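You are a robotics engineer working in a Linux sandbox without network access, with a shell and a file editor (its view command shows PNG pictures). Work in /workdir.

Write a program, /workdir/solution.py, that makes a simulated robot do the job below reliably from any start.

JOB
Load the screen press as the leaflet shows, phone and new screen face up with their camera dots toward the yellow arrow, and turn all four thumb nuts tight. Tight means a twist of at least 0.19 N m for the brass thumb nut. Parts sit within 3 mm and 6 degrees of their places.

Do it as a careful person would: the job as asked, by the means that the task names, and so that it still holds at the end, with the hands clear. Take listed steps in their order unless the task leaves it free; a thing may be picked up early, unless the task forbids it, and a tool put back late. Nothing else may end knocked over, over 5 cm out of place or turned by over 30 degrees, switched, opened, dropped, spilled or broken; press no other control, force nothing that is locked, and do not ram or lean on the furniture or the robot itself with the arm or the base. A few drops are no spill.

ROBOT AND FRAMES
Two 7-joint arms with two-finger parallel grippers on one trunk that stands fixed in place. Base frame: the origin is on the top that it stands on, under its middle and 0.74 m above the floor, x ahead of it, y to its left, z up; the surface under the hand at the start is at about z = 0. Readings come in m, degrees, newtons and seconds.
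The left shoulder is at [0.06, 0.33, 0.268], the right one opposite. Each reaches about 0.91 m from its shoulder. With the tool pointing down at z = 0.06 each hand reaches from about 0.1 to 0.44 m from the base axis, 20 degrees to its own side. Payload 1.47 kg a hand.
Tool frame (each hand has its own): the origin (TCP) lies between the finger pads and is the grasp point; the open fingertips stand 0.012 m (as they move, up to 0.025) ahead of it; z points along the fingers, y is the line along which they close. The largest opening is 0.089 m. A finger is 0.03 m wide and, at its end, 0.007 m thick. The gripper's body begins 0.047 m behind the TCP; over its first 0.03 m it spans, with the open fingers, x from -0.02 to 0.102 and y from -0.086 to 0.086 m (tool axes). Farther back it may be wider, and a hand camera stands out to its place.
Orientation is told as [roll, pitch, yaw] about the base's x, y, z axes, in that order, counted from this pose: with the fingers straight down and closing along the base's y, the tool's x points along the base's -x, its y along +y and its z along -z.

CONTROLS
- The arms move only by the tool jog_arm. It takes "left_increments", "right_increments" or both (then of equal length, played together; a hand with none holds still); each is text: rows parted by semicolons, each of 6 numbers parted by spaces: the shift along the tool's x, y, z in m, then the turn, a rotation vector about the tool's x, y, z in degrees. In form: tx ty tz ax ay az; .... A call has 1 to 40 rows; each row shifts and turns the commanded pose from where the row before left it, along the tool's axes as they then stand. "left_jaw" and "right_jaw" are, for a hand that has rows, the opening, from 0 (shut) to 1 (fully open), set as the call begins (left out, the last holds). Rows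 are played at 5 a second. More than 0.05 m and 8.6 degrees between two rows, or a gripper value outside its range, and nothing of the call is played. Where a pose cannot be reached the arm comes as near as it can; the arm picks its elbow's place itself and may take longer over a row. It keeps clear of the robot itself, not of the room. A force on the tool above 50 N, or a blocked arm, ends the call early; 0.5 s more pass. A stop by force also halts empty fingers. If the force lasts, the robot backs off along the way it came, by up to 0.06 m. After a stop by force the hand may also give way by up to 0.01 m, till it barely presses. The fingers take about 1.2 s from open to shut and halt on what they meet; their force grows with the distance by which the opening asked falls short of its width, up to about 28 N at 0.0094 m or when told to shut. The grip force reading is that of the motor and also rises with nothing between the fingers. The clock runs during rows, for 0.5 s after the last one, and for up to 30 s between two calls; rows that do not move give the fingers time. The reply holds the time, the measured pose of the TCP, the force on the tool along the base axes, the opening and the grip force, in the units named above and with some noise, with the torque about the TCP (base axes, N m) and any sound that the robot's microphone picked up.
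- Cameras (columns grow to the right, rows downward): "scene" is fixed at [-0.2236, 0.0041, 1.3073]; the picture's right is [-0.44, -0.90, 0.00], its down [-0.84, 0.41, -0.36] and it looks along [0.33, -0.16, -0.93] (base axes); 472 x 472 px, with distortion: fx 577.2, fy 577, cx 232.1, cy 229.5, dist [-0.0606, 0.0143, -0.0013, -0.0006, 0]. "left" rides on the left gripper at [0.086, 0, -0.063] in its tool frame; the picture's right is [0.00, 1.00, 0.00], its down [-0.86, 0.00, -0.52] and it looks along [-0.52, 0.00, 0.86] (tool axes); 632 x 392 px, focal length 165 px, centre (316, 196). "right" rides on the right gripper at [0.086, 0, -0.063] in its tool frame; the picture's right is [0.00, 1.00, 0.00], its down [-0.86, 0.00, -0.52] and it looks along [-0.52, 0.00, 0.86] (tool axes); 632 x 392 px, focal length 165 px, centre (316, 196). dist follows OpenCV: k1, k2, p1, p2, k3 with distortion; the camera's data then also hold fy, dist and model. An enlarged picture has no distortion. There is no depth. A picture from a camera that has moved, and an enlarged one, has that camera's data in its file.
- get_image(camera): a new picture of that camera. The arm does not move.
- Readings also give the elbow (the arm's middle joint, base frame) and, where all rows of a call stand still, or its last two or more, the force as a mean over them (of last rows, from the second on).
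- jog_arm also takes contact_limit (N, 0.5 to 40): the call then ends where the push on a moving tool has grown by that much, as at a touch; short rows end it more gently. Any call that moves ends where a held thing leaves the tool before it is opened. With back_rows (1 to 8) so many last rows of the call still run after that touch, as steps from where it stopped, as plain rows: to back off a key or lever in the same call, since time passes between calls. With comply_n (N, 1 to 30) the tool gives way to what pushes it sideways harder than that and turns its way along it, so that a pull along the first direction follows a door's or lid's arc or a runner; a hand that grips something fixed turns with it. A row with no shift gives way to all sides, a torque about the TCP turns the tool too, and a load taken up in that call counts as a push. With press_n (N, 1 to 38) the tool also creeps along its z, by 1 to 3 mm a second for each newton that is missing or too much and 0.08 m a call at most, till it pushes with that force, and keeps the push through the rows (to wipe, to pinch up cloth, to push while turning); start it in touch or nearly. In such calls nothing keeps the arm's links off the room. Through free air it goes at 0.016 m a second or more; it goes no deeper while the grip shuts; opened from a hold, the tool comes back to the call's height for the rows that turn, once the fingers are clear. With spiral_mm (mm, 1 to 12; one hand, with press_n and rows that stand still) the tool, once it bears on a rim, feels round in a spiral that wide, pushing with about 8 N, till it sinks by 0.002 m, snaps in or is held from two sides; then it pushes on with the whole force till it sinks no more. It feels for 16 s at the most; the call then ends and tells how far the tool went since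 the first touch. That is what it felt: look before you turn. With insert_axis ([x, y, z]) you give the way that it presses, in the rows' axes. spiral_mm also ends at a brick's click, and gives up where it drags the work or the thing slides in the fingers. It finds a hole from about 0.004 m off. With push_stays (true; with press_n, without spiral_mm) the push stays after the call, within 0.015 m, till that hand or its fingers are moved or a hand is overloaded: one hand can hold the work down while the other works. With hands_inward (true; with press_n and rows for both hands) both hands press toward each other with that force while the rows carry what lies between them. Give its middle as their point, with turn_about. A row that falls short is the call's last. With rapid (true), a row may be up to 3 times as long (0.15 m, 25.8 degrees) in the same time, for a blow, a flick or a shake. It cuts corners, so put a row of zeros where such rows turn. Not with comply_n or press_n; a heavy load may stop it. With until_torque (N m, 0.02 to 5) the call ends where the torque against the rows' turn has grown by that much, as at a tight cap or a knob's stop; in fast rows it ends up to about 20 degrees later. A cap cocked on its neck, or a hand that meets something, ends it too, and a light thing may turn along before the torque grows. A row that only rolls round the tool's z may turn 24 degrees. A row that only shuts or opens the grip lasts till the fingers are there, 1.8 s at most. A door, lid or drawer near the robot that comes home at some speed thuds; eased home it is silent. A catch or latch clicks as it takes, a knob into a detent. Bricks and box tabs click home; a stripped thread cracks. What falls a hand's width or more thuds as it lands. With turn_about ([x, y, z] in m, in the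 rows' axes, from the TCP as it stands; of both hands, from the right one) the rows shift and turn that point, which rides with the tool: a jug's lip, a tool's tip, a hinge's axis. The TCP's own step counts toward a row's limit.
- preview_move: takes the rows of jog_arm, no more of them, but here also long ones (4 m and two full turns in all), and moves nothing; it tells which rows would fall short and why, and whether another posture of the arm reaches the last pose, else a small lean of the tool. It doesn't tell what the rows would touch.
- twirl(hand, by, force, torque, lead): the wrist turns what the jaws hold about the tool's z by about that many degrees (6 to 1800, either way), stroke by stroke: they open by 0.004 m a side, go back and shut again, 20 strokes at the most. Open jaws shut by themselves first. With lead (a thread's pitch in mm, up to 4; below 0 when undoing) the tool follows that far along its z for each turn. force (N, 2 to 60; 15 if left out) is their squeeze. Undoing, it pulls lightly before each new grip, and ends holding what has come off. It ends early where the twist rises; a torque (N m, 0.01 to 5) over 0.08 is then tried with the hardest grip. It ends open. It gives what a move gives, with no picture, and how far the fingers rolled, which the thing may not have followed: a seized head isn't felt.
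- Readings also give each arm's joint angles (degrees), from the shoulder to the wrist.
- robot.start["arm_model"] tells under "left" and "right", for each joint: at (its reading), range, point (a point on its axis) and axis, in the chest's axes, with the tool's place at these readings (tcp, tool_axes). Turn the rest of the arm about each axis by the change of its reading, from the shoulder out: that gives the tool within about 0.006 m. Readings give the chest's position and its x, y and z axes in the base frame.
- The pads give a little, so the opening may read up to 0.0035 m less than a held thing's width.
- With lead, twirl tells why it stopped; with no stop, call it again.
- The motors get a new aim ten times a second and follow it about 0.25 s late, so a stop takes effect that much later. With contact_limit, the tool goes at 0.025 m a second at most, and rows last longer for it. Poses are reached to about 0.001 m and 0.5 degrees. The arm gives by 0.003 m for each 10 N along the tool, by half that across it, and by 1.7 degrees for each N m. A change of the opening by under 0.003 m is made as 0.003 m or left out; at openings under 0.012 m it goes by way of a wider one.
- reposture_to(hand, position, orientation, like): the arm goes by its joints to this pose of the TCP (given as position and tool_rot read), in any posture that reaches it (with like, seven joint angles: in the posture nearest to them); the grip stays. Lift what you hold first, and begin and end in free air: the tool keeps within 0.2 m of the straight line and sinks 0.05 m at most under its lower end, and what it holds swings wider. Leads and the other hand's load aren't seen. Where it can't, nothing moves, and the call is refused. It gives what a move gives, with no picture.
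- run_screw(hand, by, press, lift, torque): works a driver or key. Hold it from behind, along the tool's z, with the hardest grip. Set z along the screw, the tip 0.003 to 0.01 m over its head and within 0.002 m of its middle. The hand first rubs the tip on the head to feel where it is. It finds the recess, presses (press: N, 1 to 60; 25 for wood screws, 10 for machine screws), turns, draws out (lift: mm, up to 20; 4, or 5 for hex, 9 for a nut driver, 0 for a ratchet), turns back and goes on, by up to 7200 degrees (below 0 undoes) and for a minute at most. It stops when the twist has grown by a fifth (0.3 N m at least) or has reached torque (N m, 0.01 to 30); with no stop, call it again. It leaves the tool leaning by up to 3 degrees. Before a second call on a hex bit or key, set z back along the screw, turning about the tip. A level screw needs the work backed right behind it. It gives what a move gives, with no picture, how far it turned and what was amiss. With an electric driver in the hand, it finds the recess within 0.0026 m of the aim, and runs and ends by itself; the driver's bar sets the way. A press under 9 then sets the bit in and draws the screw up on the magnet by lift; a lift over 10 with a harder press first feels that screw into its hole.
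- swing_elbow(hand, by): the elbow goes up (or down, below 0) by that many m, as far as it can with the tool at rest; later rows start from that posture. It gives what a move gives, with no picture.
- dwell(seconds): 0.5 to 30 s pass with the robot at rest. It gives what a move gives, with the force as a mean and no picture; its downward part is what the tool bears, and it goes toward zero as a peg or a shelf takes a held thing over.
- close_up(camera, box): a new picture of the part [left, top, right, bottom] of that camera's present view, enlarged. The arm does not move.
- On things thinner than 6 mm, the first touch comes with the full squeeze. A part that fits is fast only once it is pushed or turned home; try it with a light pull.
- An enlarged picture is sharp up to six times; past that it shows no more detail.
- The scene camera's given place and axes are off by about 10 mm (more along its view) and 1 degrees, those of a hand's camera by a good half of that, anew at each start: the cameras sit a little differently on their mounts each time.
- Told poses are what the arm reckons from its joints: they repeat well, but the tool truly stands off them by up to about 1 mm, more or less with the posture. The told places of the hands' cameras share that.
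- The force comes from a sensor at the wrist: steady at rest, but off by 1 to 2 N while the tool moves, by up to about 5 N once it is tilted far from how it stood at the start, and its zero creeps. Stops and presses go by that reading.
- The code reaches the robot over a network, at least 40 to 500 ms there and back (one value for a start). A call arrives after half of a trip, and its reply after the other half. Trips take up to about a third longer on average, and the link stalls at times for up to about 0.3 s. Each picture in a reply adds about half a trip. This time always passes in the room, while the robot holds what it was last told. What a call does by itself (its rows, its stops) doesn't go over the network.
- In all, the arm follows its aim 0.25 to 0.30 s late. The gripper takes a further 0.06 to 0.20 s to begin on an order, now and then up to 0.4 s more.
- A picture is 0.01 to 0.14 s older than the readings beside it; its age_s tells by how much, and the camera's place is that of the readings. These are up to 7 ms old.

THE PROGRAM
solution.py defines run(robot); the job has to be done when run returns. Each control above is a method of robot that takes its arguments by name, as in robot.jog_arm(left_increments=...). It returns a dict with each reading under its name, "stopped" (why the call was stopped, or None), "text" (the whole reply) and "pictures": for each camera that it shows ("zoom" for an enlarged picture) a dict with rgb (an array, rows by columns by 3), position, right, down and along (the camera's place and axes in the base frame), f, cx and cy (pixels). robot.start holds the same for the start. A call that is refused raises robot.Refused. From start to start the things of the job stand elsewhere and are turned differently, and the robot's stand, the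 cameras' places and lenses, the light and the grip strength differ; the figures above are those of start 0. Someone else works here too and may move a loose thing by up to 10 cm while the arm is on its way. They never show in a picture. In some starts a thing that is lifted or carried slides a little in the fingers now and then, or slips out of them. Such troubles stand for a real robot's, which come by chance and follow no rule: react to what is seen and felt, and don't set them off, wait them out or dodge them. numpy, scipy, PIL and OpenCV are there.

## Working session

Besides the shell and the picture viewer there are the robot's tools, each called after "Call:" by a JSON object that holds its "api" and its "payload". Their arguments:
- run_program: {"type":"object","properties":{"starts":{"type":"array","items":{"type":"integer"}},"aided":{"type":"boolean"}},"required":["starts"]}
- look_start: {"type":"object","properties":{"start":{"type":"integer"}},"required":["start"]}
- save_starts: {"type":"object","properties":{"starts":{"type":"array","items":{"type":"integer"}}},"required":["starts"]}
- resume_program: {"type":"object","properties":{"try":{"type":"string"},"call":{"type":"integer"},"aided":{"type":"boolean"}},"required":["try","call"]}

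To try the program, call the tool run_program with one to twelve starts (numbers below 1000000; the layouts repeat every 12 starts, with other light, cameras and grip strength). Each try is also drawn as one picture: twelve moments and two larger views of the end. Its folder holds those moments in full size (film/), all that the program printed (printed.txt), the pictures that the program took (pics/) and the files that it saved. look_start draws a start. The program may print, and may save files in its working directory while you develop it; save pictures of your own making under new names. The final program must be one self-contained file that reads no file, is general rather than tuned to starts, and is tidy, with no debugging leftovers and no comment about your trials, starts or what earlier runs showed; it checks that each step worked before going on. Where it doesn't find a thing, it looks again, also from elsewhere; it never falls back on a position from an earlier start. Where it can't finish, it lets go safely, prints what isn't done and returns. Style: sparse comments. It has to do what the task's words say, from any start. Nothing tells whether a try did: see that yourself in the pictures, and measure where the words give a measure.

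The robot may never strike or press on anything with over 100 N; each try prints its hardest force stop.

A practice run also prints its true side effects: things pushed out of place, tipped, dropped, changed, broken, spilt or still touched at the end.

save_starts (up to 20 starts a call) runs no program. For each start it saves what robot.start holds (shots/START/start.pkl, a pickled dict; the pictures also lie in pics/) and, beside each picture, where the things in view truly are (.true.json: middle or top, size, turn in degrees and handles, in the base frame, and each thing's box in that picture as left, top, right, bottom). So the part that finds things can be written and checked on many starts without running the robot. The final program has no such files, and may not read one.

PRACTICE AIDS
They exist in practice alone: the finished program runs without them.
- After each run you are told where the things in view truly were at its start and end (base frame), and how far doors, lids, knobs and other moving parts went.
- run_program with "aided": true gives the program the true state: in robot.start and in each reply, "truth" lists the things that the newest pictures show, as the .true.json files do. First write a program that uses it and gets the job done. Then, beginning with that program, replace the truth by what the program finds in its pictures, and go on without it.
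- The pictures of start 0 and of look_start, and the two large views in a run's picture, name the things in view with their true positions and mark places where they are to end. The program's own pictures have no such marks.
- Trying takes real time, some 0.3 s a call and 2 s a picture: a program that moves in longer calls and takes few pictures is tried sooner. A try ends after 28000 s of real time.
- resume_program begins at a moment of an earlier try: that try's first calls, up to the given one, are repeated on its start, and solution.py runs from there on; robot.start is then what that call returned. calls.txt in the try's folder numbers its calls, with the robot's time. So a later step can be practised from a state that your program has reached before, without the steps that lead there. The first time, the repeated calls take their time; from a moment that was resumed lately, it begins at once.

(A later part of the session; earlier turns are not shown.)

Call:
{"api": "run_program", "payload": {"starts": [324,325,326,327,328,329,330,331,332,333,334,335], "aided": false}}

```text
start 324: the program ran to its end; ended at 2219 s after 1086 calls; force stops 0; side effects: none; picture: runs/050_start324/film.png
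truly, at the start (base frame, m): blue bed mat middle [0.158, -0.048, 0.015], turned -97.0 degrees; purple phone body middle [0.169, 0.041, 0.017], turned -97.0 degrees; new glass screen middle [0.204, -0.288, 0.014], turned -88.0 degrees; yellow cushion pad middle [0.207, -0.378, 0.015], turned -88.0 degrees; silver pressure plate middle [0.209, -0.468, 0.017], turned -88.0 degrees; red stop peg middle [0.144, 0.192, 0.016], turned 143.0 degrees; white spacer sleeve middle [0.41, 0.131, 0.012], turned -44.0 degrees; red stop peg middle [0.35, 0.111, 0.016], turned 143.0 degrees; white spacer sleeve middle [0.367, -0.12, 0.012], turned -63.0 degrees; red stop peg middle [0.41, 0.028, 0.016], turned -141.0 degrees; white spacer sleeve middle [0.397, -0.193, 0.012], turned 171.0 degrees; red stop peg middle [0.068, -0.218, 0.016], turned -106.0 degrees; white spacer sleeve middle [0.284, 0.131, 0.012], turned 174.0 degrees; green cross bar middle [0.311, -0.332, 0.017], turned -90.0 degrees; green cross bar middle [0.353, -0.332, 0.017], turned -90.0 degrees; orange job token middle [0.186, 0.144, 0.016], turned -82.0 degrees
truly, at the end (base frame, m): blue bed mat middle [0.231, -0.172, 0.018], turned -90.0 degrees; purple phone body middle [0.231, -0.173, 0.023], turned -90.0 degrees; new glass screen middle [0.233, -0.172, 0.028], turned -90.0 degrees; yellow cushion pad middle [0.233, -0.173, 0.031], turned -90.0 degrees; silver pressure plate middle [0.232, -0.173, 0.037], turned -90.0 degrees; white spacer sleeve middle [0.186, -0.123, 0.028], turned -88.0 degrees; red stop peg middle [0.258, -0.138, 0.022], turned 34.0 degrees; white spacer sleeve middle [0.276, -0.221, 0.028], turned -180.0 degrees; red stop peg middle [0.206, -0.206, 0.022], turned -172.0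 degrees; white spacer sleeve middle [0.187, -0.221, 0.028], turned 87.0 degrees; red stop peg middle [0.165, -0.19, 0.022], turned -146.0 degrees; white spacer sleeve middle [0.277, -0.123, 0.028], turned 59.0 degrees; green cross bar middle [0.276, -0.173, 0.045], turned -90.0 degrees; green cross bar middle [0.186, -0.173, 0.045], turned -90.0 degrees; orange job token middle [0.153, -0.13, 0.019], turned -77.0 degrees; brass thumb nut middle [0.187, -0.221, 0.055], turned -56.0 degrees

start 325: the program ran to its end; ended at 1991 s after 1280 calls; force stops 0; side effects: none; picture: runs/050_start325/film.png
truly, at the start (base frame, m): blue bed mat middle [0.18, -0.038, 0.015], turned -77.0 degrees; purple phone body middle [0.16, 0.05, 0.017], turned -77.0 degrees; new glass screen middle [0.191, -0.292, 0.014], turned -89.0 degrees; yellow cushion pad middle [0.192, -0.382, 0.015], turned -89.0 degrees; silver pressure plate middle [0.193, -0.472, 0.017], turned -89.0 degrees; red stop peg middle [0.287, 0.178, 0.016], turned 96.0 degrees; white spacer sleeve middle [0.399, 0.088, 0.012], turned 40.0 degrees; red stop peg middle [0.367, -0.127, 0.016], turned -165.0 degrees; white spacer sleeve middle [0.231, 0.165, 0.012], turned 122.0 degrees; red stop peg middle [0.304, 0.118, 0.016], turned 75.0 degrees; white spacer sleeve middle [0.334, 0.153, 0.012], turned -42.0 degrees; red stop peg middle [0.409, -0.086, 0.016], turned 143.0 degrees; white spacer sleeve middle [0.387, -0.187, 0.012], turned -34.0 degrees; green cross bar middle [0.298, -0.343, 0.017], turned -91.0 degrees; green cross bar middle [0.34, -0.343, 0.017], turned -91.0 degrees; orange job token middle [0.146, 0.139, 0.016], turned -92.0 degrees
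truly, at the end (base frame, m): blue bed mat middle [0.18, -0.601, 0.003], turned 0.0 degrees; purple phone body middle [0.18, -0.602, 0.009], turned 0.0 degrees; new glass screen middle [0.188, -0.6, 0.001], turned 0.0 degrees; yellow cushion pad middle [0.341, -0.58, 0.002], turned 90.0 degrees; silver pressure plate middle [0.194, -0.472, 0.017], turned 90.0 degrees; red stop peg middle [0.298, -0.154, 0.022], turned 74.0 degrees; white spacer sleeve middle [0.278, -0.221, 0.028], turned 179.0 degrees; white spacer sleeve middle [0.277, -0.123, 0.028], turned 21.0 degrees; red stop peg middle [0.258, -0.139, 0.022], turned 117.0 degrees; white spacer sleeve middle [0.187, -0.123, 0.028], turned -90.0 degrees; white spacer sleeve middle [0.186, -0.221, 0.028], turned -123.0 degrees; green cross bar middle [0.298, -0.343, 0.017], turned -91.0 degrees; green cross bar middle [0.34, -0.343, 0.017], turned -91.0 degrees; orange job token middle [0.146, 0.139, 0.016], turned -92.0 degrees; brass thumb nut middle [0.25, -0.572, 0.007], turned 79.0 degrees; brass thumb nut middle [0.4, -0.366, 0.007], turned -98.0 degrees
Stopped: no bed mat is to be found where it can be gripped. Not done: 1 x bed mat, 1 x phone, 1 x new screen, 1 x cushion pad, 1 x pressure plate, 2 x cross bar, 4 x thumb nut, 1 x job token.

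start 326: the program ran to its end; ended at 1586 s after 921 calls; force stops 0; side effects: none; picture: runs/050_start326/film.png
truly, at the start (base frame, m): blue bed mat middle [0.192, -0.042, 0.015], turned -90.0 degrees; purple phone body middle [0.192, 0.048, 0.017], turned -90.0 degrees; new glass screen middle [0.196, -0.318, 0.014], turned -91.0 degrees; yellow cushion pad middle [0.194, -0.408, 0.015], turned -91.0 degrees; silver pressure plate middle [0.192, -0.498, 0.017], turned -91.0 degrees; white spacer sleeve middle [0.197, 0.182, 0.012], turned -122.0 degrees; white spacer sleeve middle [0.143, 0.258, 0.012], turned -56.0 degrees; red stop peg middle [0.437, 0.121, 0.016], turned 4.0 degrees; white spacer sleeve middle [0.406, 0.068, 0.012], turned 43.0 degrees; white spacer sleeve middle [0.375, -0.219, 0.012], turned -68.0 degrees; green cross bar middle [0.31, -0.321, 0.017], turned -94.0 degrees; green cross bar middle [0.351, -0.324, 0.017], turned -94.0 degrees; orange job token middle [0.082, 0.068, 0.016], turned -107.0 degrees; brass thumb nut middle [0.437, -0.381, 0.007], turned 83.0 degrees; brass thumb nut middle [-0.013, -0.218, 0.007], turned -101.0 degrees; brass thumb nut middle [0.323, -0.437, 0.012], turned 121.0 degrees
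truly, at the end (base frame, m): blue bed mat middle [0.231, -0.172, 0.018], turned -90.0 degrees; purple phone body middle [0.232, -0.172, 0.023], turned -90.0 degrees; new glass screen middle [0.232, -0.171, 0.028], turned -90.0 degrees; yellow cushion pad middle [0.232, -0.172, 0.031], turned -90.0 degrees; silver pressure plate middle [0.232, -0.172, 0.037], turned -89.0 degrees; white spacer sleeve middle [0.186, -0.124, 0.028], turned 66.0 degrees; red stop peg middle [0.165, -0.19, 0.022], turned 49.0 degrees; white spacer sleeve middle [0.089, 0.25, 0.012], turned -56.0 degrees; white spacer sleeve middle [0.276, -0.221, 0.028], turned -161.0 degrees; red stop peg middle [0.206, -0.206, 0.022], turned -36.0 degrees; white spacer sleeve middle [0.186, -0.22, 0.028], turned 140.0 degrees; green cross bar middle [0.31, -0.321, 0.017], turned -94.0 degrees; green cross bar middle [0.351, -0.324, 0.017], turned -94.0 degrees; orange job token middle [0.082, 0.068, 0.016], turned -107.0 degrees; brass thumb nut middle [0.437, -0.381, 0.007], turned 83.0 degrees; brass thumb nut middle [-0.013, -0.218, 0.007], turned -101.0 degrees
Stopped: no white sleeve is to be found where it can be gripped. Not done: 1 x white sleeve, 2 x cross bar, 4 x thumb nut, 1 x job token.

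start 327: the program ran to its end; ended at 1925 s after 1005 calls; force stops 0; side effects: none; picture: runs/050_start327/film.png
truly, at the start (base frame, m): blue bed mat middle [0.149, -0.043, 0.015], turned -99.0 degrees; purple phone body middle [0.164, 0.046, 0.017], turned -99.0 degrees; new glass screen middle [0.185, -0.285, 0.014], turned -90.0 degrees; yellow cushion pad middle [0.185, -0.375, 0.015], turned -90.0 degrees; silver pressure plate middle [0.186, -0.465, 0.017], turned -90.0 degrees; red stop peg middle [0.397, -0.095, 0.016], turned -47.0 degrees; white spacer sleeve middle [0.436, 0.146, 0.012], turned 135.0 degrees; red stop peg middle [0.401, -0.257, 0.016], turned 118.0 degrees; white spacer sleeve middle [0.271, -0.058, 0.012], turned -147.0 degrees; red stop peg middle [0.415, 0.008, 0.016], turned -9.0 degrees; white spacer sleeve middle [0.314, 0.219, 0.012], turned 121.0 degrees; red stop peg middle [0.402, 0.06, 0.016], turned -92.0 degrees; white spacer sleeve middle [0.4, -0.148, 0.012], turned -17.0 degrees; green cross bar middle [0.296, -0.334, 0.017], turned -86.0 degrees; green cross bar middle [0.337, -0.331, 0.017], turned -86.0 degrees; orange job token middle [0.343, 0.159, 0.016], turned -80.0 degrees
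truly, at the end (base frame, m): blue bed mat middle [0.233, -0.171, 0.018], turned -90.0 degrees; purple phone body middle [0.232, -0.172, 0.023], turned -90.0 degrees; new glass screen middle [0.232, -0.17, 0.028], turned -90.0 degrees; yellow cushion pad middle [0.231, -0.171, 0.031], turned -90.0 degrees; silver pressure plate middle [0.232, -0.171, 0.037], turned -90.0 degrees; red stop peg middle [0.206, -0.206, 0.022], turned -7.0 degrees; white spacer sleeve middle [0.187, -0.123, 0.028], turned 83.0 degrees; red stop peg middle [0.165, -0.19, 0.022], turned 159.0 degrees; white spacer sleeve middle [0.277, -0.221, 0.028], turned -16.0 degrees; red stop peg middle [0.258, -0.138, 0.022], turned -99.0 degrees; white spacer sleeve middle [0.277, -0.122, 0.028], turned -25.0 degrees; red stop peg middle [0.299, -0.154, 0.022], turned -117.0 degrees; white spacer sleeve middle [0.187, -0.221, 0.028], turned 174.0 degrees; green cross bar middle [0.187, -0.173, 0.045], turned -91.0 degrees; green cross bar middle [0.276, -0.171, 0.045], turned -90.0 degrees; orange job token middle [0.152, -0.129, 0.019], turned -105.0 degrees

start 328: the program ran to its end; ended at 2497 s after 1082 calls; force stops 0; side effects: none; picture: runs/050_start328/film.png
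truly, at the start (base frame, m): blue bed mat middle [0.192, -0.042, 0.015], turned -90.0 degrees; purple phone body middle [0.192, 0.048, 0.017], turned -90.0 degrees; new glass screen middle [0.195, -0.319, 0.014], turned -88.0 degrees; yellow cushion pad middle [0.198, -0.409, 0.015], turned -88.0 degrees; silver pressure plate middle [0.201, -0.499, 0.017], turned -88.0 degrees; red stop peg middle [0.355, -0.101, 0.016], turned 157.0 degrees; red stop peg middle [0.453, 0.07, 0.016], turned 65.0 degrees; white spacer sleeve middle [0.4, 0.111, 0.012], turned 138.0 degrees; red stop peg middle [0.377, -0.147, 0.016], turned -130.0 degrees; white spacer sleeve middle [0.23, 0.201, 0.012], turned -171.0 degrees; white spacer sleeve middle [0.407, -0.127, 0.012], turned -102.0 degrees; green cross bar middle [0.32, -0.329, 0.017], turned -84.0 degrees; green cross bar middle [0.362, -0.324, 0.017], turned -84.0 degrees; orange job token middle [0.14, 0.151, 0.016], turned -80.0 degrees; brass thumb nut middle [0.437, -0.572, 0.007], turned 56.0 degrees; brass thumb nut middle [0.041, -0.409, 0.007], turned -49.0 degrees
truly, at the end (base frame, m): blue bed mat middle [0.232, -0.172, 0.018], turned -90.0 degrees; purple phone body middle [0.231, -0.172, 0.023], turned -90.0 degrees; new glass screen middle [0.233, -0.171, 0.028], turned -90.0 degrees; yellow cushion pad middle [0.231, -0.172, 0.031], turned -90.0 degrees; silver pressure plate middle [0.233, -0.173, 0.037], turned -90.0 degrees; red stop peg middle [0.206, -0.206, 0.022], turned 153.0 degrees; white spacer sleeve middle [0.276, -0.221, 0.028], turned 151.0 degrees; red stop peg middle [0.258, -0.138, 0.022], turned -75.0 degrees; white spacer sleeve middle [0.187, -0.123, 0.028], turned 93.0 degrees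; red stop peg middle [0.165, -0.19, 0.022], turned -105.0 degrees; white spacer sleeve middle [0.277, -0.123, 0.028], turned 28.0 degrees; white spacer sleeve middle [0.186, -0.221, 0.028], turned 92.0 degrees; green cross bar middle [0.187, -0.172, 0.045], turned -90.0 degrees; green cross bar middle [0.277, -0.172, 0.045], turned -90.0 degrees; orange job token middle [0.152, -0.13, 0.019], turned -89.0 degrees; brass thumb nut middle [0.187, -0.221, 0.055], turned 94.0 degrees

start 329: the program ran to its end; ended at 2009 s after 1040 calls; force stops 0; side effects: none; picture: runs/050_start329/film.png
truly, at the start (base frame, m): blue bed mat middle [0.194, -0.057, 0.015], turned -88.0 degrees; purple phone body middle [0.191, 0.033, 0.017], turned -88.0 degrees; new glass screen middle [0.192, -0.302, 0.014], turned -90.0 degrees; yellow cushion pad middle [0.192, -0.392, 0.015], turned -90.0 degrees; silver pressure plate middle [0.192, -0.482, 0.017], turned -90.0 degrees; red stop peg middle [0.104, -0.177, 0.016], turned 12.0 degrees; white spacer sleeve middle [0.391, -0.243, 0.012], turned 28.0 degrees; red stop peg middle [0.369, -0.142, 0.016], turned 75.0 degrees; white spacer sleeve middle [0.088, 0.098, 0.012], turned 96.0 degrees; red stop peg middle [0.355, -0.211, 0.016], turned -55.0 degrees; white spacer sleeve middle [0.339, 0.095, 0.017], turned 125.0 degrees; red stop peg middle [0.306, -0.078, 0.016], turned 171.0 degrees; white spacer sleeve middle [0.41, -0.29, 0.012], turned -179.0 degrees; green cross bar middle [0.311, -0.332, 0.017], turned -90.0 degrees; green cross bar middle [0.353, -0.332, 0.017], turned -90.0 degrees; orange job token middle [0.29, 0.165, 0.016], turned -98.0 degrees
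truly, at the end (base frame, m): blue bed mat middle [0.233, -0.172, 0.018], turned -90.0 degrees; purple phone body middle [0.232, -0.171, 0.023], turned -90.0 degrees; new glass screen middle [0.231, -0.171, 0.028], turned -90.0 degrees; yellow cushion pad middle [0.232, -0.171, 0.031], turned -90.0 degrees; silver pressure plate middle [0.233, -0.172, 0.037], turned -90.0 degrees; white spacer sleeve middle [0.277, -0.221, 0.028], turned -138.0 degrees; red stop peg middle [0.258, -0.138, 0.022], turned -8.0 degrees; white spacer sleeve middle [0.277, -0.122, 0.028], turned 147.0 degrees; red stop peg middle [0.166, -0.19, 0.022], turned -8.0 degrees; white spacer sleeve middle [0.186, -0.123, 0.028], turned 89.0 degrees; red stop peg middle [0.299, -0.154, 0.022], turned 170.0 degrees; white spacer sleeve middle [0.187, -0.221, 0.028], turned 26.0 degrees; green cross bar middle [0.276, -0.172, 0.045], turned -90.0 degrees; green cross bar middle [0.187, -0.172, 0.045], turned -90.0 degrees; orange job token middle [0.151, -0.13, 0.019], turned -137.0 degrees; brass thumb nut middle [0.277, -0.123, 0.055], turned -118.0 degrees

start 330: the program ran to its end; ended at 1825 s after 998 calls; force stops 0; side effects: none; picture: runs/050_start330/film.png
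truly, at the start (base frame, m): blue bed mat middle [0.13, -0.029, 0.015], turned -95.0 degrees; purple phone body middle [0.137, 0.061, 0.017], turned -95.0 degrees; new glass screen middle [0.188, -0.299, 0.014], turned -88.0 degrees; yellow cushion pad middle [0.192, -0.389, 0.015], turned -88.0 degrees; silver pressure plate middle [0.196, -0.479, 0.017], turned -88.0 degrees; red stop peg middle [0.418, -0.008, 0.016], turned -38.0 degrees; white spacer sleeve middle [0.239, -0.008, 0.012], turned 97.0 degrees; red stop peg middle [0.422, -0.04, 0.016], turned 74.0 degrees; white spacer sleeve middle [0.405, 0.09, 0.012], turned 79.0 degrees; red stop peg middle [0.416, -0.251, 0.016], turned 66.0 degrees; white spacer sleeve middle [0.423, -0.317, 0.012], turned 174.0 degrees; red stop peg middle [0.408, -0.104, 0.016], turned -17.0 degrees; white spacer sleeve middle [0.134, 0.153, 0.012], turned 119.0 degrees; green cross bar middle [0.312, -0.363, 0.017], turned -85.0 degrees; green cross bar middle [0.353, -0.36, 0.017], turned -85.0 degrees; orange job token middle [0.252, 0.124, 0.016], turned -108.0 degrees
truly, at the end (base frame, m): blue bed mat middle [0.231, -0.173, 0.018], turned -90.0 degrees; purple phone body middle [0.232, -0.172, 0.023], turned -90.0 degrees; new glass screen middle [0.233, -0.172, 0.028], turned -90.0 degrees; yellow cushion pad middle [0.231, -0.173, 0.031], turned -90.0 degrees; silver pressure plate middle [0.231, -0.173, 0.037], turned -90.0 degrees; white spacer sleeve middle [0.277, -0.221, 0.028], turned -133.0 degrees; white spacer sleeve middle [0.186, -0.123, 0.028], turned 42.0 degrees; red stop peg middle [0.165, -0.19, 0.022], turned 118.0 degrees; white spacer sleeve middle [0.186, -0.221, 0.028], turned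 36.0 degrees; red stop peg middle [0.206, -0.206, 0.022], turned 26.0 degrees; green cross bar middle [0.187, -0.172, 0.045], turned -90.0 degrees; green cross bar middle [0.277, -0.172, 0.045], turned -90.0 degrees; orange job token middle [0.152, -0.131, 0.019], turned -102.0 degrees; brass thumb nut middle [0.277, -0.221, 0.055], turned 89.0 degrees; brass thumb nut middle [0.187, -0.221, 0.055], turned 107.0 degrees; brass thumb nut middle [0.187, -0.123, 0.055], turned -157.0 degrees

start 331: the program ran to its end; ended at 2059 s after 1107 calls; force stops 0; side effects: none; picture: runs/050_start331/film.png
truly, at the start (base frame, m): blue bed mat middle [0.192, -0.042, 0.015], turned -90.0 degrees; purple phone body middle [0.192, 0.048, 0.017], turned -90.0 degrees; new glass screen middle [0.192, -0.302, 0.014], turned -90.0 degrees; yellow cushion pad middle [0.192, -0.392, 0.015], turned -90.0 degrees; silver pressure plate middle [0.192, -0.482, 0.017], turned -90.0 degrees; red stop peg middle [0.285, 0.121, 0.016], turned 177.0 degrees; white spacer sleeve middle [0.387, -0.215, 0.012], turned 132.0 degrees; red stop peg middle [0.207, 0.215, 0.016], turned 124.0 degrees; white spacer sleeve middle [0.234, 0.117, 0.012], turned 165.0 degrees; white spacer sleeve middle [0.412, 0.011, 0.012], turned 8.0 degrees; green cross bar middle [0.352, -0.326, 0.017], turned -104.0 degrees; green cross bar middle [0.393, -0.336, 0.017], turned -104.0 degrees; orange job token middle [0.279, 0.185, 0.016], turned -122.0 degrees; brass thumb nut middle [0.024, -0.197, 0.007], turned -19.0 degrees; brass thumb nut middle [0.062, -0.522, 0.007], turned -110.0 degrees; brass thumb nut middle [0.336, -0.636, 0.007], turned -115.0 degrees
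truly, at the end (base frame, m): blue bed mat middle [0.232, -0.172, 0.018], turned -90.0 degrees; purple phone body middle [0.231, -0.172, 0.023], turned -90.0 degrees; new glass screen middle [0.231, -0.172, 0.028], turned -90.0 degrees; yellow cushion pad middle [0.231, -0.172, 0.031], turned -89.0 degrees; silver pressure plate middle [0.233, -0.173, 0.037], turned -90.0 degrees; red stop peg middle [0.258, -0.139, 0.022], turned 67.0 degrees; white spacer sleeve middle [0.186, -0.221, 0.028], turned -23.0 degrees; red stop peg middle [0.299, -0.154, 0.022], turned 94.0 degrees; red stop peg middle [0.165, -0.19, 0.022], turned -45.0 degrees; white spacer sleeve middle [0.187, -0.123, 0.028], turned 145.0 degrees; red stop peg middle [0.206, -0.206, 0.022], turned 108.0 degrees; white spacer sleeve middle [0.278, -0.221, 0.028], turned 164.0 degrees; green cross bar middle [0.278, -0.173, 0.045], turned -90.0 degrees; green cross bar middle [0.187, -0.173, 0.045], turned -90.0 degrees; orange job token middle [0.151, -0.131, 0.019], turned -123.0 degrees; brass thumb nut middle [0.187, -0.221, 0.055], turned -103.0 degrees

start 332: the program ran to its end; ended at 2259 s after 997 calls; force stops 0; side effects: none; picture: runs/050_start332/film.png
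truly, at the start (base frame, m): blue bed mat middle [0.166, -0.048, 0.015], turned -98.0 degrees; purple phone body middle [0.178, 0.041, 0.017], turned -98.0 degrees; new glass screen middle [0.192, -0.302, 0.014], turned -90.0 degrees; yellow cushion pad middle [0.192, -0.392, 0.015], turned -90.0 degrees; silver pressure plate middle [0.192, -0.482, 0.017], turned -90.0 degrees; red stop peg middle [0.406, -0.195, 0.016], turned 41.0 degrees; white spacer sleeve middle [0.219, 0.257, 0.012], turned -44.0 degrees; red stop peg middle [0.393, -0.227, 0.016], turned 47.0 degrees; white spacer sleeve middle [0.396, -0.096, 0.012], turned 115.0 degrees; red stop peg middle [0.325, 0.104, 0.021], turned 5.0 degrees; white spacer sleeve middle [0.366, -0.174, 0.012], turned 102.0 degrees; red stop peg middle [0.42, -0.346, 0.016], turned 39.0 degrees; white spacer sleeve middle [0.467, 0.035, 0.012], turned 154.0 degrees; green cross bar middle [0.31, -0.324, 0.017], turned -90.0 degrees; green cross bar middle [0.352, -0.323, 0.017], turned -90.0 degrees; orange job token middle [0.219, 0.169, 0.016], turned -95.0 degrees
truly, at the end (base frame, m): blue bed mat middle [0.232, -0.172, 0.018], turned -90.0 degrees; purple phone body middle [0.232, -0.172, 0.023], turned -90.0 degrees; new glass screen middle [0.231, -0.172, 0.028], turned -90.0 degrees; yellow cushion pad middle [0.232, -0.172, 0.031], turned -90.0 degrees; silver pressure plate middle [0.232, -0.173, 0.037], turned -90.0 degrees; red stop peg middle [0.258, -0.139, 0.022], turned -10.0 degrees; red stop peg middle [0.206, -0.206, 0.022], turned 102.0 degrees; white spacer sleeve middle [0.276, -0.221, 0.028], turned -92.0 degrees; red stop peg middle [0.299, -0.154, 0.022], turned -12.0 degrees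; white spacer sleeve middle [0.187, -0.221, 0.028], turned -68.0 degrees; red stop peg middle [0.165, -0.19, 0.022], turned 95.0 degrees; white spacer sleeve middle [0.186, -0.123, 0.028], turned 87.0 degrees; green cross bar middle [0.186, -0.172, 0.045], turned -90.0 degrees; green cross bar middle [0.277, -0.171, 0.045], turned -90.0 degrees; orange job token middle [0.152, -0.129, 0.019], turned -105.0 degrees; brass thumb nut middle [0.277, -0.221, 0.055], turned -143.0 degrees

start 333: the program ran to its end; ended at 2123 s after 1055 calls; force stops 0; side effects: none; picture: runs/050_start333/film.png
truly, at the start (base frame, m): blue bed mat middle [0.192, -0.042, 0.015], turned -90.0 degrees; purple phone body middle [0.192, 0.048, 0.017], turned -90.0 degrees; new glass screen middle [0.192, -0.302, 0.014], turned -90.0 degrees; yellow cushion pad middle [0.192, -0.392, 0.015], turned -90.0 degrees; silver pressure plate middle [0.192, -0.482, 0.017], turned -90.0 degrees; red stop peg middle [0.379, -0.145, 0.016], turned -96.0 degrees; white spacer sleeve middle [0.399, -0.049, 0.017], turned 103.0 degrees; red stop peg middle [0.284, 0.137, 0.016], turned 170.0 degrees; white spacer sleeve middle [0.408, -0.181, 0.012], turned -119.0 degrees; red stop peg middle [0.367, -0.112, 0.016], turned 49.0 degrees; red stop peg middle [0.174, 0.198, 0.016], turned -7.0 degrees; green cross bar middle [0.305, -0.324, 0.017], turned -85.0 degrees; green cross bar middle [0.346, -0.32, 0.017], turned -85.0 degrees; orange job token middle [0.226, 0.181, 0.016], turned -92.0 degrees; brass thumb nut middle [0.105, -0.589, 0.007], turned 106.0 degrees; brass thumb nut middle [0.463, -0.414, 0.007], turned -146.0 degrees
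truly, at the end (base frame, m): blue bed mat middle [0.232, -0.172, 0.018], turned -90.0 degrees; purple phone body middle [0.231, -0.171, 0.023], turned -90.0 degrees; new glass screen middle [0.232, -0.172, 0.028], turned -90.0 degrees; yellow cushion pad middle [0.232, -0.174, 0.031], turned -90.0 degrees; silver pressure plate middle [0.231, -0.175, 0.037], turned -90.0 degrees; red stop peg middle [0.165, -0.19, 0.022], turned -71.0 degrees; white spacer sleeve middle [0.277, -0.123, 0.028], turned 158.0 degrees; red stop peg middle [0.258, -0.138, 0.022], turned 81.0 degrees; white spacer sleeve middle [0.277, -0.222, 0.028], turned 122.0 degrees; red stop peg middle [0.206, -0.206, 0.022], turned 86.0 degrees; white spacer sleeve middle [0.186, -0.123, 0.028], turned -73.0 degrees; red stop peg middle [0.299, -0.154, 0.022], turned -17.0 degrees; white spacer sleeve middle [0.186, -0.221, 0.028], turned 58.0 degrees; green cross bar middle [0.187, -0.172, 0.045], turned -90.0 degrees; green cross bar middle [0.276, -0.171, 0.045], turned -90.0 degrees; orange job token middle [0.151, -0.13, 0.019], turned -77.0 degrees

start 334: the program ran to its end; ended at 2324 s after 1078 calls; force stops 0; side effects: none; picture: runs/050_start334/film.png
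truly, at the start (base frame, m): blue bed mat middle [0.195, -0.041, 0.015], turned -91.0 degrees; purple phone body middle [0.198, 0.049, 0.017], turned -91.0 degrees; new glass screen middle [0.195, -0.295, 0.014], turned -92.0 degrees; yellow cushion pad middle [0.192, -0.384, 0.015], turned -92.0 degrees; silver pressure plate middle [0.188, -0.474, 0.017], turned -92.0 degrees; white spacer sleeve middle [0.099, -0.069, 0.012], turned 10.0 degrees; red stop peg middle [0.298, 0.224, 0.016], turned -61.0 degrees; white spacer sleeve middle [0.041, 0.109, 0.012], turned -167.0 degrees; red stop peg middle [0.332, 0.119, 0.016], turned 155.0 degrees; red stop peg middle [0.102, -0.222, 0.016], turned 138.0 degrees; white spacer sleeve middle [0.405, 0.084, 0.012], turned 166.0 degrees; green cross bar middle [0.303, -0.337, 0.017], turned -90.0 degrees; green cross bar middle [0.345, -0.337, 0.017], turned -90.0 degrees; orange job token middle [0.295, 0.174, 0.016], turned -78.0 degrees; brass thumb nut middle [0.398, -0.523, 0.007], turned 166.0 degrees; brass thumb nut middle [0.294, -0.577, 0.007], turned 69.0 degrees
truly, at the end (base frame, m): blue bed mat middle [0.232, -0.171, 0.018], turned -90.0 degrees; yellow cushion pad middle [0.23, -0.171, 0.031], turned -90.0 degrees; silver pressure plate middle [0.232, -0.172, 0.037], turned -90.0 degrees; red stop peg middle [0.206, -0.206, 0.022], turned 118.0 degrees; white spacer sleeve middle [0.186, -0.221, 0.028], turned -178.0 degrees; red stop peg middle [0.298, -0.153, 0.022], turned -105.0 degrees; white spacer sleeve middle [0.186, -0.123, 0.028], turned -82.0 degrees; red stop peg middle [0.257, -0.138, 0.022], turned -169.0 degrees; red stop peg middle [0.165, -0.19, 0.022], turned 128.0 degrees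; white spacer sleeve middle [0.276, -0.221, 0.028], turned -91.0 degrees; green cross bar middle [0.277, -0.172, 0.045], turned -90.0 degrees; green cross bar middle [0.187, -0.172, 0.045], turned -90.0 degrees; orange job token middle [0.152, -0.13, 0.019], turned -88.0 degrees; brass thumb nut middle [0.186, -0.123, 0.055], turned -155.0 degrees; brass thumb nut middle [0.277, -0.221, 0.055], turned 128.0 degrees; brass thumb nut middle [0.187, -0.221, 0.055], turned 148.0 degrees

start 335: the program ran to its end; ended at 2151 s after 1052 calls; force stops 0; side effects: none; picture: runs/050_start335/film.png
truly, at the start (base frame, m): blue bed mat middle [0.177, -0.055, 0.015], turned -90.0 degrees; purple phone body middle [0.177, 0.035, 0.017], turned -90.0 degrees; new glass screen middle [0.192, -0.302, 0.014], turned -90.0 degrees; yellow cushion pad middle [0.192, -0.392, 0.015], turned -90.0 degrees; silver pressure plate middle [0.192, -0.482, 0.017], turned -90.0 degrees; red stop peg middle [0.396, -0.201, 0.016], turned -71.0 degrees; white spacer sleeve middle [0.368, -0.135, 0.012], turned -15.0 degrees; red stop peg middle [0.401, 0.182, 0.016], turned 76.0 degrees; white spacer sleeve middle [0.271, 0.162, 0.012], turned -125.0 degrees; white spacer sleeve middle [0.219, 0.148, 0.012], turned -3.0 degrees; red stop peg middle [0.396, -0.01, 0.016], turned 108.0 degrees; white spacer sleeve middle [0.366, -0.199, 0.012], turned 76.0 degrees; green cross bar middle [0.35, -0.328, 0.017], turned -89.0 degrees; green cross bar middle [0.392, -0.327, 0.017], turned -89.0 degrees; orange job token middle [0.124, 0.167, 0.016], turned -76.0 degrees; brass thumb nut middle [0.081, -0.146, 0.007], turned 148.0 degrees
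truly, at the end (base frame, m): blue bed mat middle [0.231, -0.172, 0.018], turned -90.0 degrees; purple phone body middle [0.231, -0.171, 0.023], turned -90.0 degrees; new glass screen middle [0.231, -0.171, 0.028], turned -90.0 degrees; yellow cushion pad middle [0.232, -0.171, 0.031], turned -90.0 degrees; silver pressure plate middle [0.232, -0.171, 0.037], turned -90.0 degrees; red stop peg middle [0.165, -0.19, 0.022], turned -63.0 degrees; white spacer sleeve middle [0.277, -0.221, 0.028], turned -94.0 degrees; red stop peg middle [0.298, -0.154, 0.022], turned 39.0 degrees; white spacer sleeve middle [0.277, -0.122, 0.028], turned 119.0 degrees; red stop peg middle [0.258, -0.138, 0.022], turned -147.0 degrees; white spacer sleeve middle [0.187, -0.123, 0.028], turned -31.0 degrees; red stop peg middle [0.206, -0.205, 0.022], turned -151.0 degrees; white spacer sleeve middle [0.186, -0.221, 0.028], turned -87.0 degrees; green cross bar middle [0.186, -0.172, 0.045], turned -90.0 degrees; green cross bar middle [0.276, -0.172, 0.045], turned -90.0 degrees; orange job token middle [0.152, -0.13, 0.019], turned -83.0 degrees
```

```bash
cd /workdir; ls runs/050_start325 runs/050_start325/pics | head -30; ls runs/050_start325/pics | wc -l; cat dev/replay.py; cat runs/050_start325/printed.txt
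```

```text
runs/050_start325:
calls.txt
film
film.png
pics
printed.txt
solution.py

runs/050_start325/pics:
000_left.json
000_left.png
000_right.json
000_right.png
000_scene.json
000_scene.png
006_zoom.json
006_zoom.png
009_zoom.json
009_zoom.png
013_zoom.json
013_zoom.png
017_zoom.json
017_zoom.png
020_zoom.json
020_zoom.png
023_zoom.json
023_zoom.png
027_zoom.json
027_zoom.png
033_zoom.json
538
exec(open('/workdir/dev/data.py').read())
def replay(run, arm='right'):
    """Views from a final run's pics; calibrated from the first press views."""
    F=sorted(glob.glob(f'/workdir/runs/{run}/pics/*_zoom.json'),key=lambda f:int(re.findall(r'(\d+)_zoom',f)[0]))
    job=Job(Fake(0)); V={}
    for f in F:
        j=json.load(open(f)); n=int(re.findall(r'(\d+)_zoom',f)[0])
        pic=dict(j,rgb=np.array(Image.open(f[:-4]+'png').convert('RGB')))
        V[n]=pic
    return job,V
Stopped: no bed mat is to be found where it can be gripped. Not done: 1 x bed mat, 1 x phone, 1 x new screen, 1 x cushion pad, 1 x pressure plate, 2 x cross bar, 4 x thumb nut, 1 x job token.
```

View /workdir/runs/050_start325/film.png

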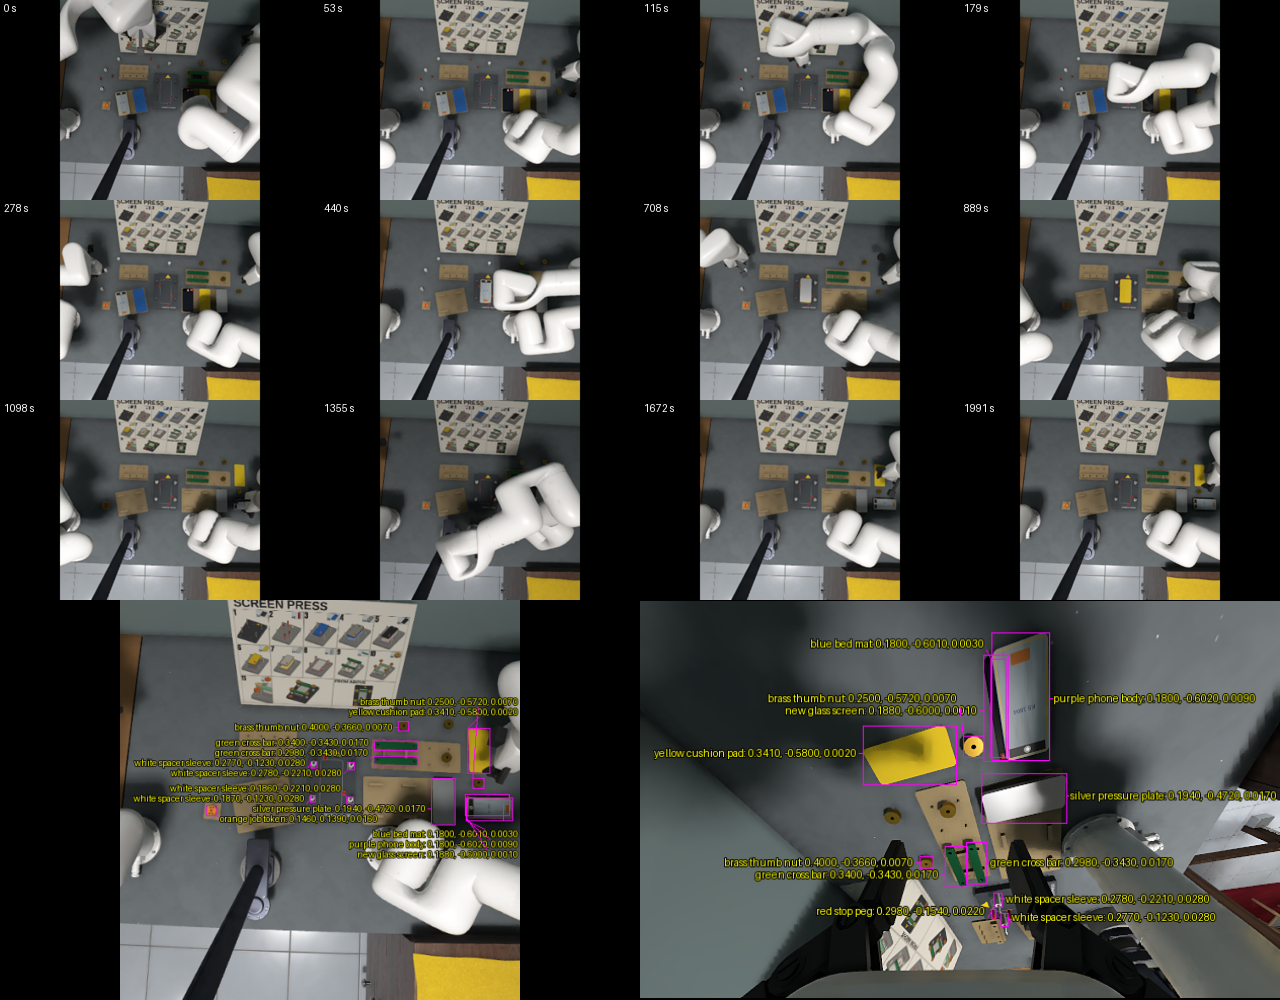

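```bash
cd /workdir; cat dev/data.py | head -40; cat dev/mont.py; awk '$4=="close_up"{printf "%s:%s ", $1,$2}' runs/050_start325/calls.txt | fold -w 200; grep -n -A22 'def peg_shows' src/d_find.py;  grep -n -A16 'def is_shown' src/d_find.py
```

```text
exec(open('/workdir/dev/fake.py').read())
from PIL import Image
def keep(v): pass
def load(run, cal=False):
    d=glob.glob(f'/workdir/runs/{run}')[0] if glob.glob(f'/workdir/runs/{run}') else glob.glob(f'/workdir/runs/*_start{run}')[-1]
    K=pickle.load(open(d+'/views.pkl','rb'))
    eyes={n:types.SimpleNamespace(offset=np.zeros(6),gains=np.ones(3,np.float32),arm=types.SimpleNamespace(name=n),axes=None,place=None) for n in ('left','right')}
    V=[]
    for k in K:
        e=eyes[k['arm']]; e.arm.p,e.arm.R,e.arm.opening=k['tool']
        if cal: e.offset=K[[i for i,j in enumerate(K) if j['arm']==k['arm']][-1]]['offset']
        p,R=k['told']; e.axes=e.arm.R.T@R; e.place=(p-e.arm.p)@e.arm.R
        v=View(dict(rgb=cv2.imdecode(np.frombuffer(k['rgb'],np.uint8),1),f=k['f'],cx=k['centre'][0]+.5,cy=k['centre'][1]+.5,position=p,right=R[:,0],down=R[:,1],along=R[:,2]),e)
        v.call,v.held=k['call'],k.get('held'); v.tag,v.truth,v.n,v.arm,v.q=k['tag'],k['truth'],k['n'],k['arm'],k['q']; V.append(v)
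    for n in eyes:
        S=[v for v in V if v.arm==n and v.tag=="survey"]
        if S: balance(eyes[n],S[:4])
    return V,eyes
def board(ims,name,cols=2,scale=1,labels=None):
    ims=[np.ascontiguousarray(np.clip(i,0,255).astype(np.uint8)) for i in ims]
    ims=[cv2.cvtColor(i,cv2.COLOR_GRAY2RGB) if i.ndim==2 else i for i in ims]
    if scale!=1: ims=[cv2.resize(i,None,fx=scale,fy=scale,interpolation=cv2.INTER_AREA if scale<1 else cv2.INTER_CUBIC) for i in ims]
    h=max(i.shape[0] for i in ims); w=max(i.shape[1] for i in ims)
    W=np.zeros((h*((len(ims)+cols-1)//cols),w*cols,3),np.uint8)
    for k,i in enumerate(ims):
        if labels: cv2.putText(i,str(labels[k]),(3,12),0,.4,(255,255,0),1)
        W[h*(k//cols):h*(k//cols)+i.shape[0],w*(k%cols):w*(k%cols)+i.shape[1]]=i
    Image.fromarray(W).save('/workdir/v/'+name+'.png')
def overlay(v,part,margin=.006,size=200,cols=((0,255,0),)):
    parts=part if isinstance(part,list) else [part]
    uv=v.pixel(parts[0].at(parts[0].kind.hull)); c=(uv.min(0)+uv.max(0))/2; r=np.ptp(uv,axis=0).max()/2+margin/v.grain(parts[0].p); k=size/2/r
    M=np.array([[k,0,size/2-k*c[0]],[0,k,size/2-k*c[1]]]); im=cv2.warpAffine(v.rgb,M,(size,size),flags=cv2.INTER_CUBIC)
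    im=(255*(im/255.)**.7).astype(np.uint8)
    for part,col in zip(parts,cols):
        for P,t in part.edges():
            pts,_=outline(v,part.at(P),48)
            for q in v.pixel(pts)@M[:,:2].T+M[:,2]: cv2.circle(im,tuple((q*16).astype(int)),10,col,-1,cv2.LINE_AA,4)
    return im
def loadc(s):
    V,eyes=load(f'01[23]_start{s}'); C=pickle.load(open('/workdir/dev/cal.pkl','rb'))
import sys
from PIL import Image, ImageDraw
def mont(fs,out,cols=2,scale=1):
    ims=[Image.open(f).convert('RGB') for f in fs]
    w=int(max(i.width for i in ims)*scale); h=int(max(i.height for i in ims)*scale)
    W=Image.new('RGB',(w*cols,h*((len(ims)+cols-1)//cols)))
    for k,(i,f) in enumerate(zip(ims,fs)):
        if scale!=1: i=i.resize((int(i.width*scale),int(i.height*scale)),Image.LANCZOS)
        ImageDraw.Draw(i).text((3,3),f.split('/')[-1],fill=(255,255,0))
        W.paste(i,(w*(k%cols),h*(k//cols)))
    W.save(out)
if __name__=='__main__':
    import glob
    run,out,cols,scale=sys.argv[1:5]
    fs=[]
    for n in sys.argv[5:]: fs+=sorted(glob.glob(f'runs/{run}*/pics/{int(n):03d}_*.png'))
    mont(fs,'v/'+out+'.png',int(cols),float(scale))
5:8.4 8:11.2 11:13.8 14:20.9 17:23.4 20:25.8 23:28.2 28:31.3 31:33.8 34:36.2 37:38.6 45:58.7 48:61.3 52:72.6 55:75.3 58:83.6 61:86.0 64:88.4 67:90.9 70:93.3 73:95.7 76:98.2 79:100.6 83:111.3 86:113.8 
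90:116.6 104:135.5 115:149.9 119:154.8 122:157.3 126:160.1 140:178.8 152:196.5 155:199.0 161:209.2 164:211.6 168:214.5 178:228.7 190:251.8 194:256.8 197:259.2 201:262.0 215:281.9 227:313.5 246:333.2 2
49:335.7 253:340.6 264:354.4 268:358.8 269:359.0 280:373.7 284:377.8 287:380.3 291:385.9 299:396.0 310:413.9 311:414.2 322:428.3 327:439.9 331:442.5 335:448.1 346:462.0 352:468.8 353:469.1 364:483.0 3
68:487.4 371:489.8 375:494.7 383:505.1 389:512.7 390:513.0 401:527.4 405:535.0 408:537.4 412:542.9 423:556.8 427:563.0 428:563.2 441:578.5 459:607.8 471:630.9 477:640.5 480:642.9 484:646.2 494:661.7 4
95:661.9 498:665.5 501:672.6 514:702.3 518:707.9 521:710.3 525:713.5 535:729.3 547:763.5 551:768.5 554:770.9 558:774.1 569:790.5 570:790.7 581:806.4 582:806.6 585:809.1 588:810.9 591:817.0 594:820.6 5
97:824.4 600:828.0 603:831.7 608:840.4 611:844.8 614:849.2 629:874.4 651:900.1 654:904.5 657:909.0 672:937.3 692:964.6 695:969.0 698:973.5 709:995.4 719:1016.1 722:1020.5 725:1025.0 728:1038.2 731:104
2.7 734:1047.1 749:1078.4 761:1103.3 764:1107.8 767:1112.2 786:1152.0 789:1156.5 792:1160.9 795:1169.2 798:1173.7 801:1178.1 804:1180.4 807:1186.5 810:1190.3 813:1193.9 816:1197.5 819:1205.8 822:1214.
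1 825:1220.1 828:1223.8 831:1227.4 834:1231.1 837:1239.3 840:1241.4 843:1245.8 846:1250.3 849:1257.6 852:1262.1 855:1266.5 858:1274.6 861:1279.1 864:1283.5 873:1294.5 878:1299.8 881:1304.3 884:1312.4 
887:1316.8 890:1321.3 895:1329.9 898:1337.4 901:1341.8 906:1350.4 909:1354.8 912:1359.3 917:1369.4 920:1376.8 923:1381.3 926:1386.3 930:1396.4 933:1400.9 938:1411.8 941:1416.3 944:1420.7 947:1428.2 95
0:1432.7 953:1437.1 957:1447.5 960:1452.0 963:1456.4 968:1463.5 971:1468.0 974:1476.5 977:1482.6 980:1487.0 983:1494.5 995:1505.0 998:1510.6 1003:1523.8 1006:1528.2 1009:1532.7 1012:1539.3 1015:1542.8
 1018:1547.2 1021:1555.8 1024:1560.2 1027:1564.7 1032:1575.2 1035:1579.7 1041:1590.3 1044:1594.1 1047:1598.5 1053:1608.1 1062:1619.5 1065:1623.9 1068:1628.4 1071:1635.5 1074:1640.0 1077:1644.4 1080:16
52.8 1083:1657.2 1086:1661.6 1094:1677.7 1099:1683.0 1102:1687.4 1105:1695.4 1108:1699.8 1111:1704.2 1116:1710.8 1119:1718.2 1122:1722.6 1127:1731.2 1130:1735.6 1133:1740.1 1138:1750.2 1141:1757.9 114
4:1762.3 1158:1774.6 1162:1784.8 1165:1789.2 1170:1799.2 1173:1803.6 1176:1808.1 1179:1815.2 1182:1819.8 1185:1824.2 1189:1834.8 1192:1839.2 1195:1843.7 1200:1850.4 1203:1854.9 1206:1863.4 1209:1869.1
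 1212:1873.5 1215:1881.0 1218:1888.2 1221:1894.2 1226:1906.7 1229:1911.2 1232:1915.6 1235:1922.8 1238:1927.3 1241:1931.7 1244:1940.7 1247:1945.1 1250:1949.6 1255:1956.7 1258:1964.2 1261:1968.6 1264:19
72.5 1267:1976.9 1273:1986.6 95:def peg_shows(peg, views):
96-    """Whether the tip of a peg stands out of its hole."""
97-    tip = peg.at(np.outer(np.linspace(.009, .0135, 4), UP))
98-    log('  peg', [(round(heading(view.p - peg.p)), int(has_hue(view.sample(view.pixel(tip)), RED, .3, .35).sum())) for view in views])  #DEV
99-    return any(has_hue(view.sample(view.pixel(tip)), RED, .3, .35).sum() > 2 for view in views
100-               if np.linalg.norm((view.p - peg.p)[:2]) > .45 * (view.p - peg.p)[2])
101-
102-
103-def guesses(view, kinds):
104-    """Rough poses of parts that stand as they are laid out."""
105-    for kind in kinds:
106-        if kind.hue is not None:
107-            for p, length, width, angle in blobs(view, kind.hue, kind.rest + kind.height / 2):
108-                if .5 * kind.length < length < 1.4 * kind.length + 1.5 * kind.height and width > .35 * kind.width:
109-                    yield standing(kind, p, angle)
110-    if SLEEVE in kinds:
111-        yield from (standing(SLEEVE, p) for p in Plan(view, SLEEVE.height, .0012).washers(.007, .0035))
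112-    yield from sheet_guesses(view, [kind for kind in kinds if kind in GREY_SHEETS], .018, .5)
113-
114-
115-def sheet_guesses(view, kinds, z, least):
116-    for p, angle in Plan(view, z, .002).rectangles(.124, .058, False, 3, least) if kinds else ():
117-        yield from (standing(kind, p, angle + a) for kind in kinds for a in (0, 180) if kind.label or not a)
87:def is_shown(target, views):
88-    """Whether the views show a part at a pose."""
89-    seen = fit(target, views, .004, (.003, .003, .0005 if len(views) == 1 else .0025, 0, 0, .05))
90-    log('  check', target.kind.name, ((seen.p - target.p) * 1e3).round(1), round(angle_of(seen.R @ target.R.T), 1), round(seen.match, 2), looks_right(views[-1], seen))  #DEV
91-    return (seen.match > (.5 if target.kind is SLEEVE else .3) and is_near(seen, target)
92-            and any(looks_right(view, seen) for view in views))
93-
94-
95-def peg_shows(peg, views):
96-    """Whether the tip of a peg stands out of its hole."""
97-    tip = peg.at(np.outer(np.linspace(.009, .0135, 4), UP))
98-    log('  peg', [(round(heading(view.p - peg.p)), int(has_hue(view.sample(view.pixel(tip)), RED, .3, .35).sum())) for view in views])  #DEV
99-    return any(has_hue(view.sample(view.pixel(tip)), RED, .3, .35).sum() > 2 for view in views
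100-               if np.linalg.norm((view.p - peg.p)[:2]) > .45 * (view.p - peg.p)[2])
101-
102-
103-def guesses(view, kinds):
```

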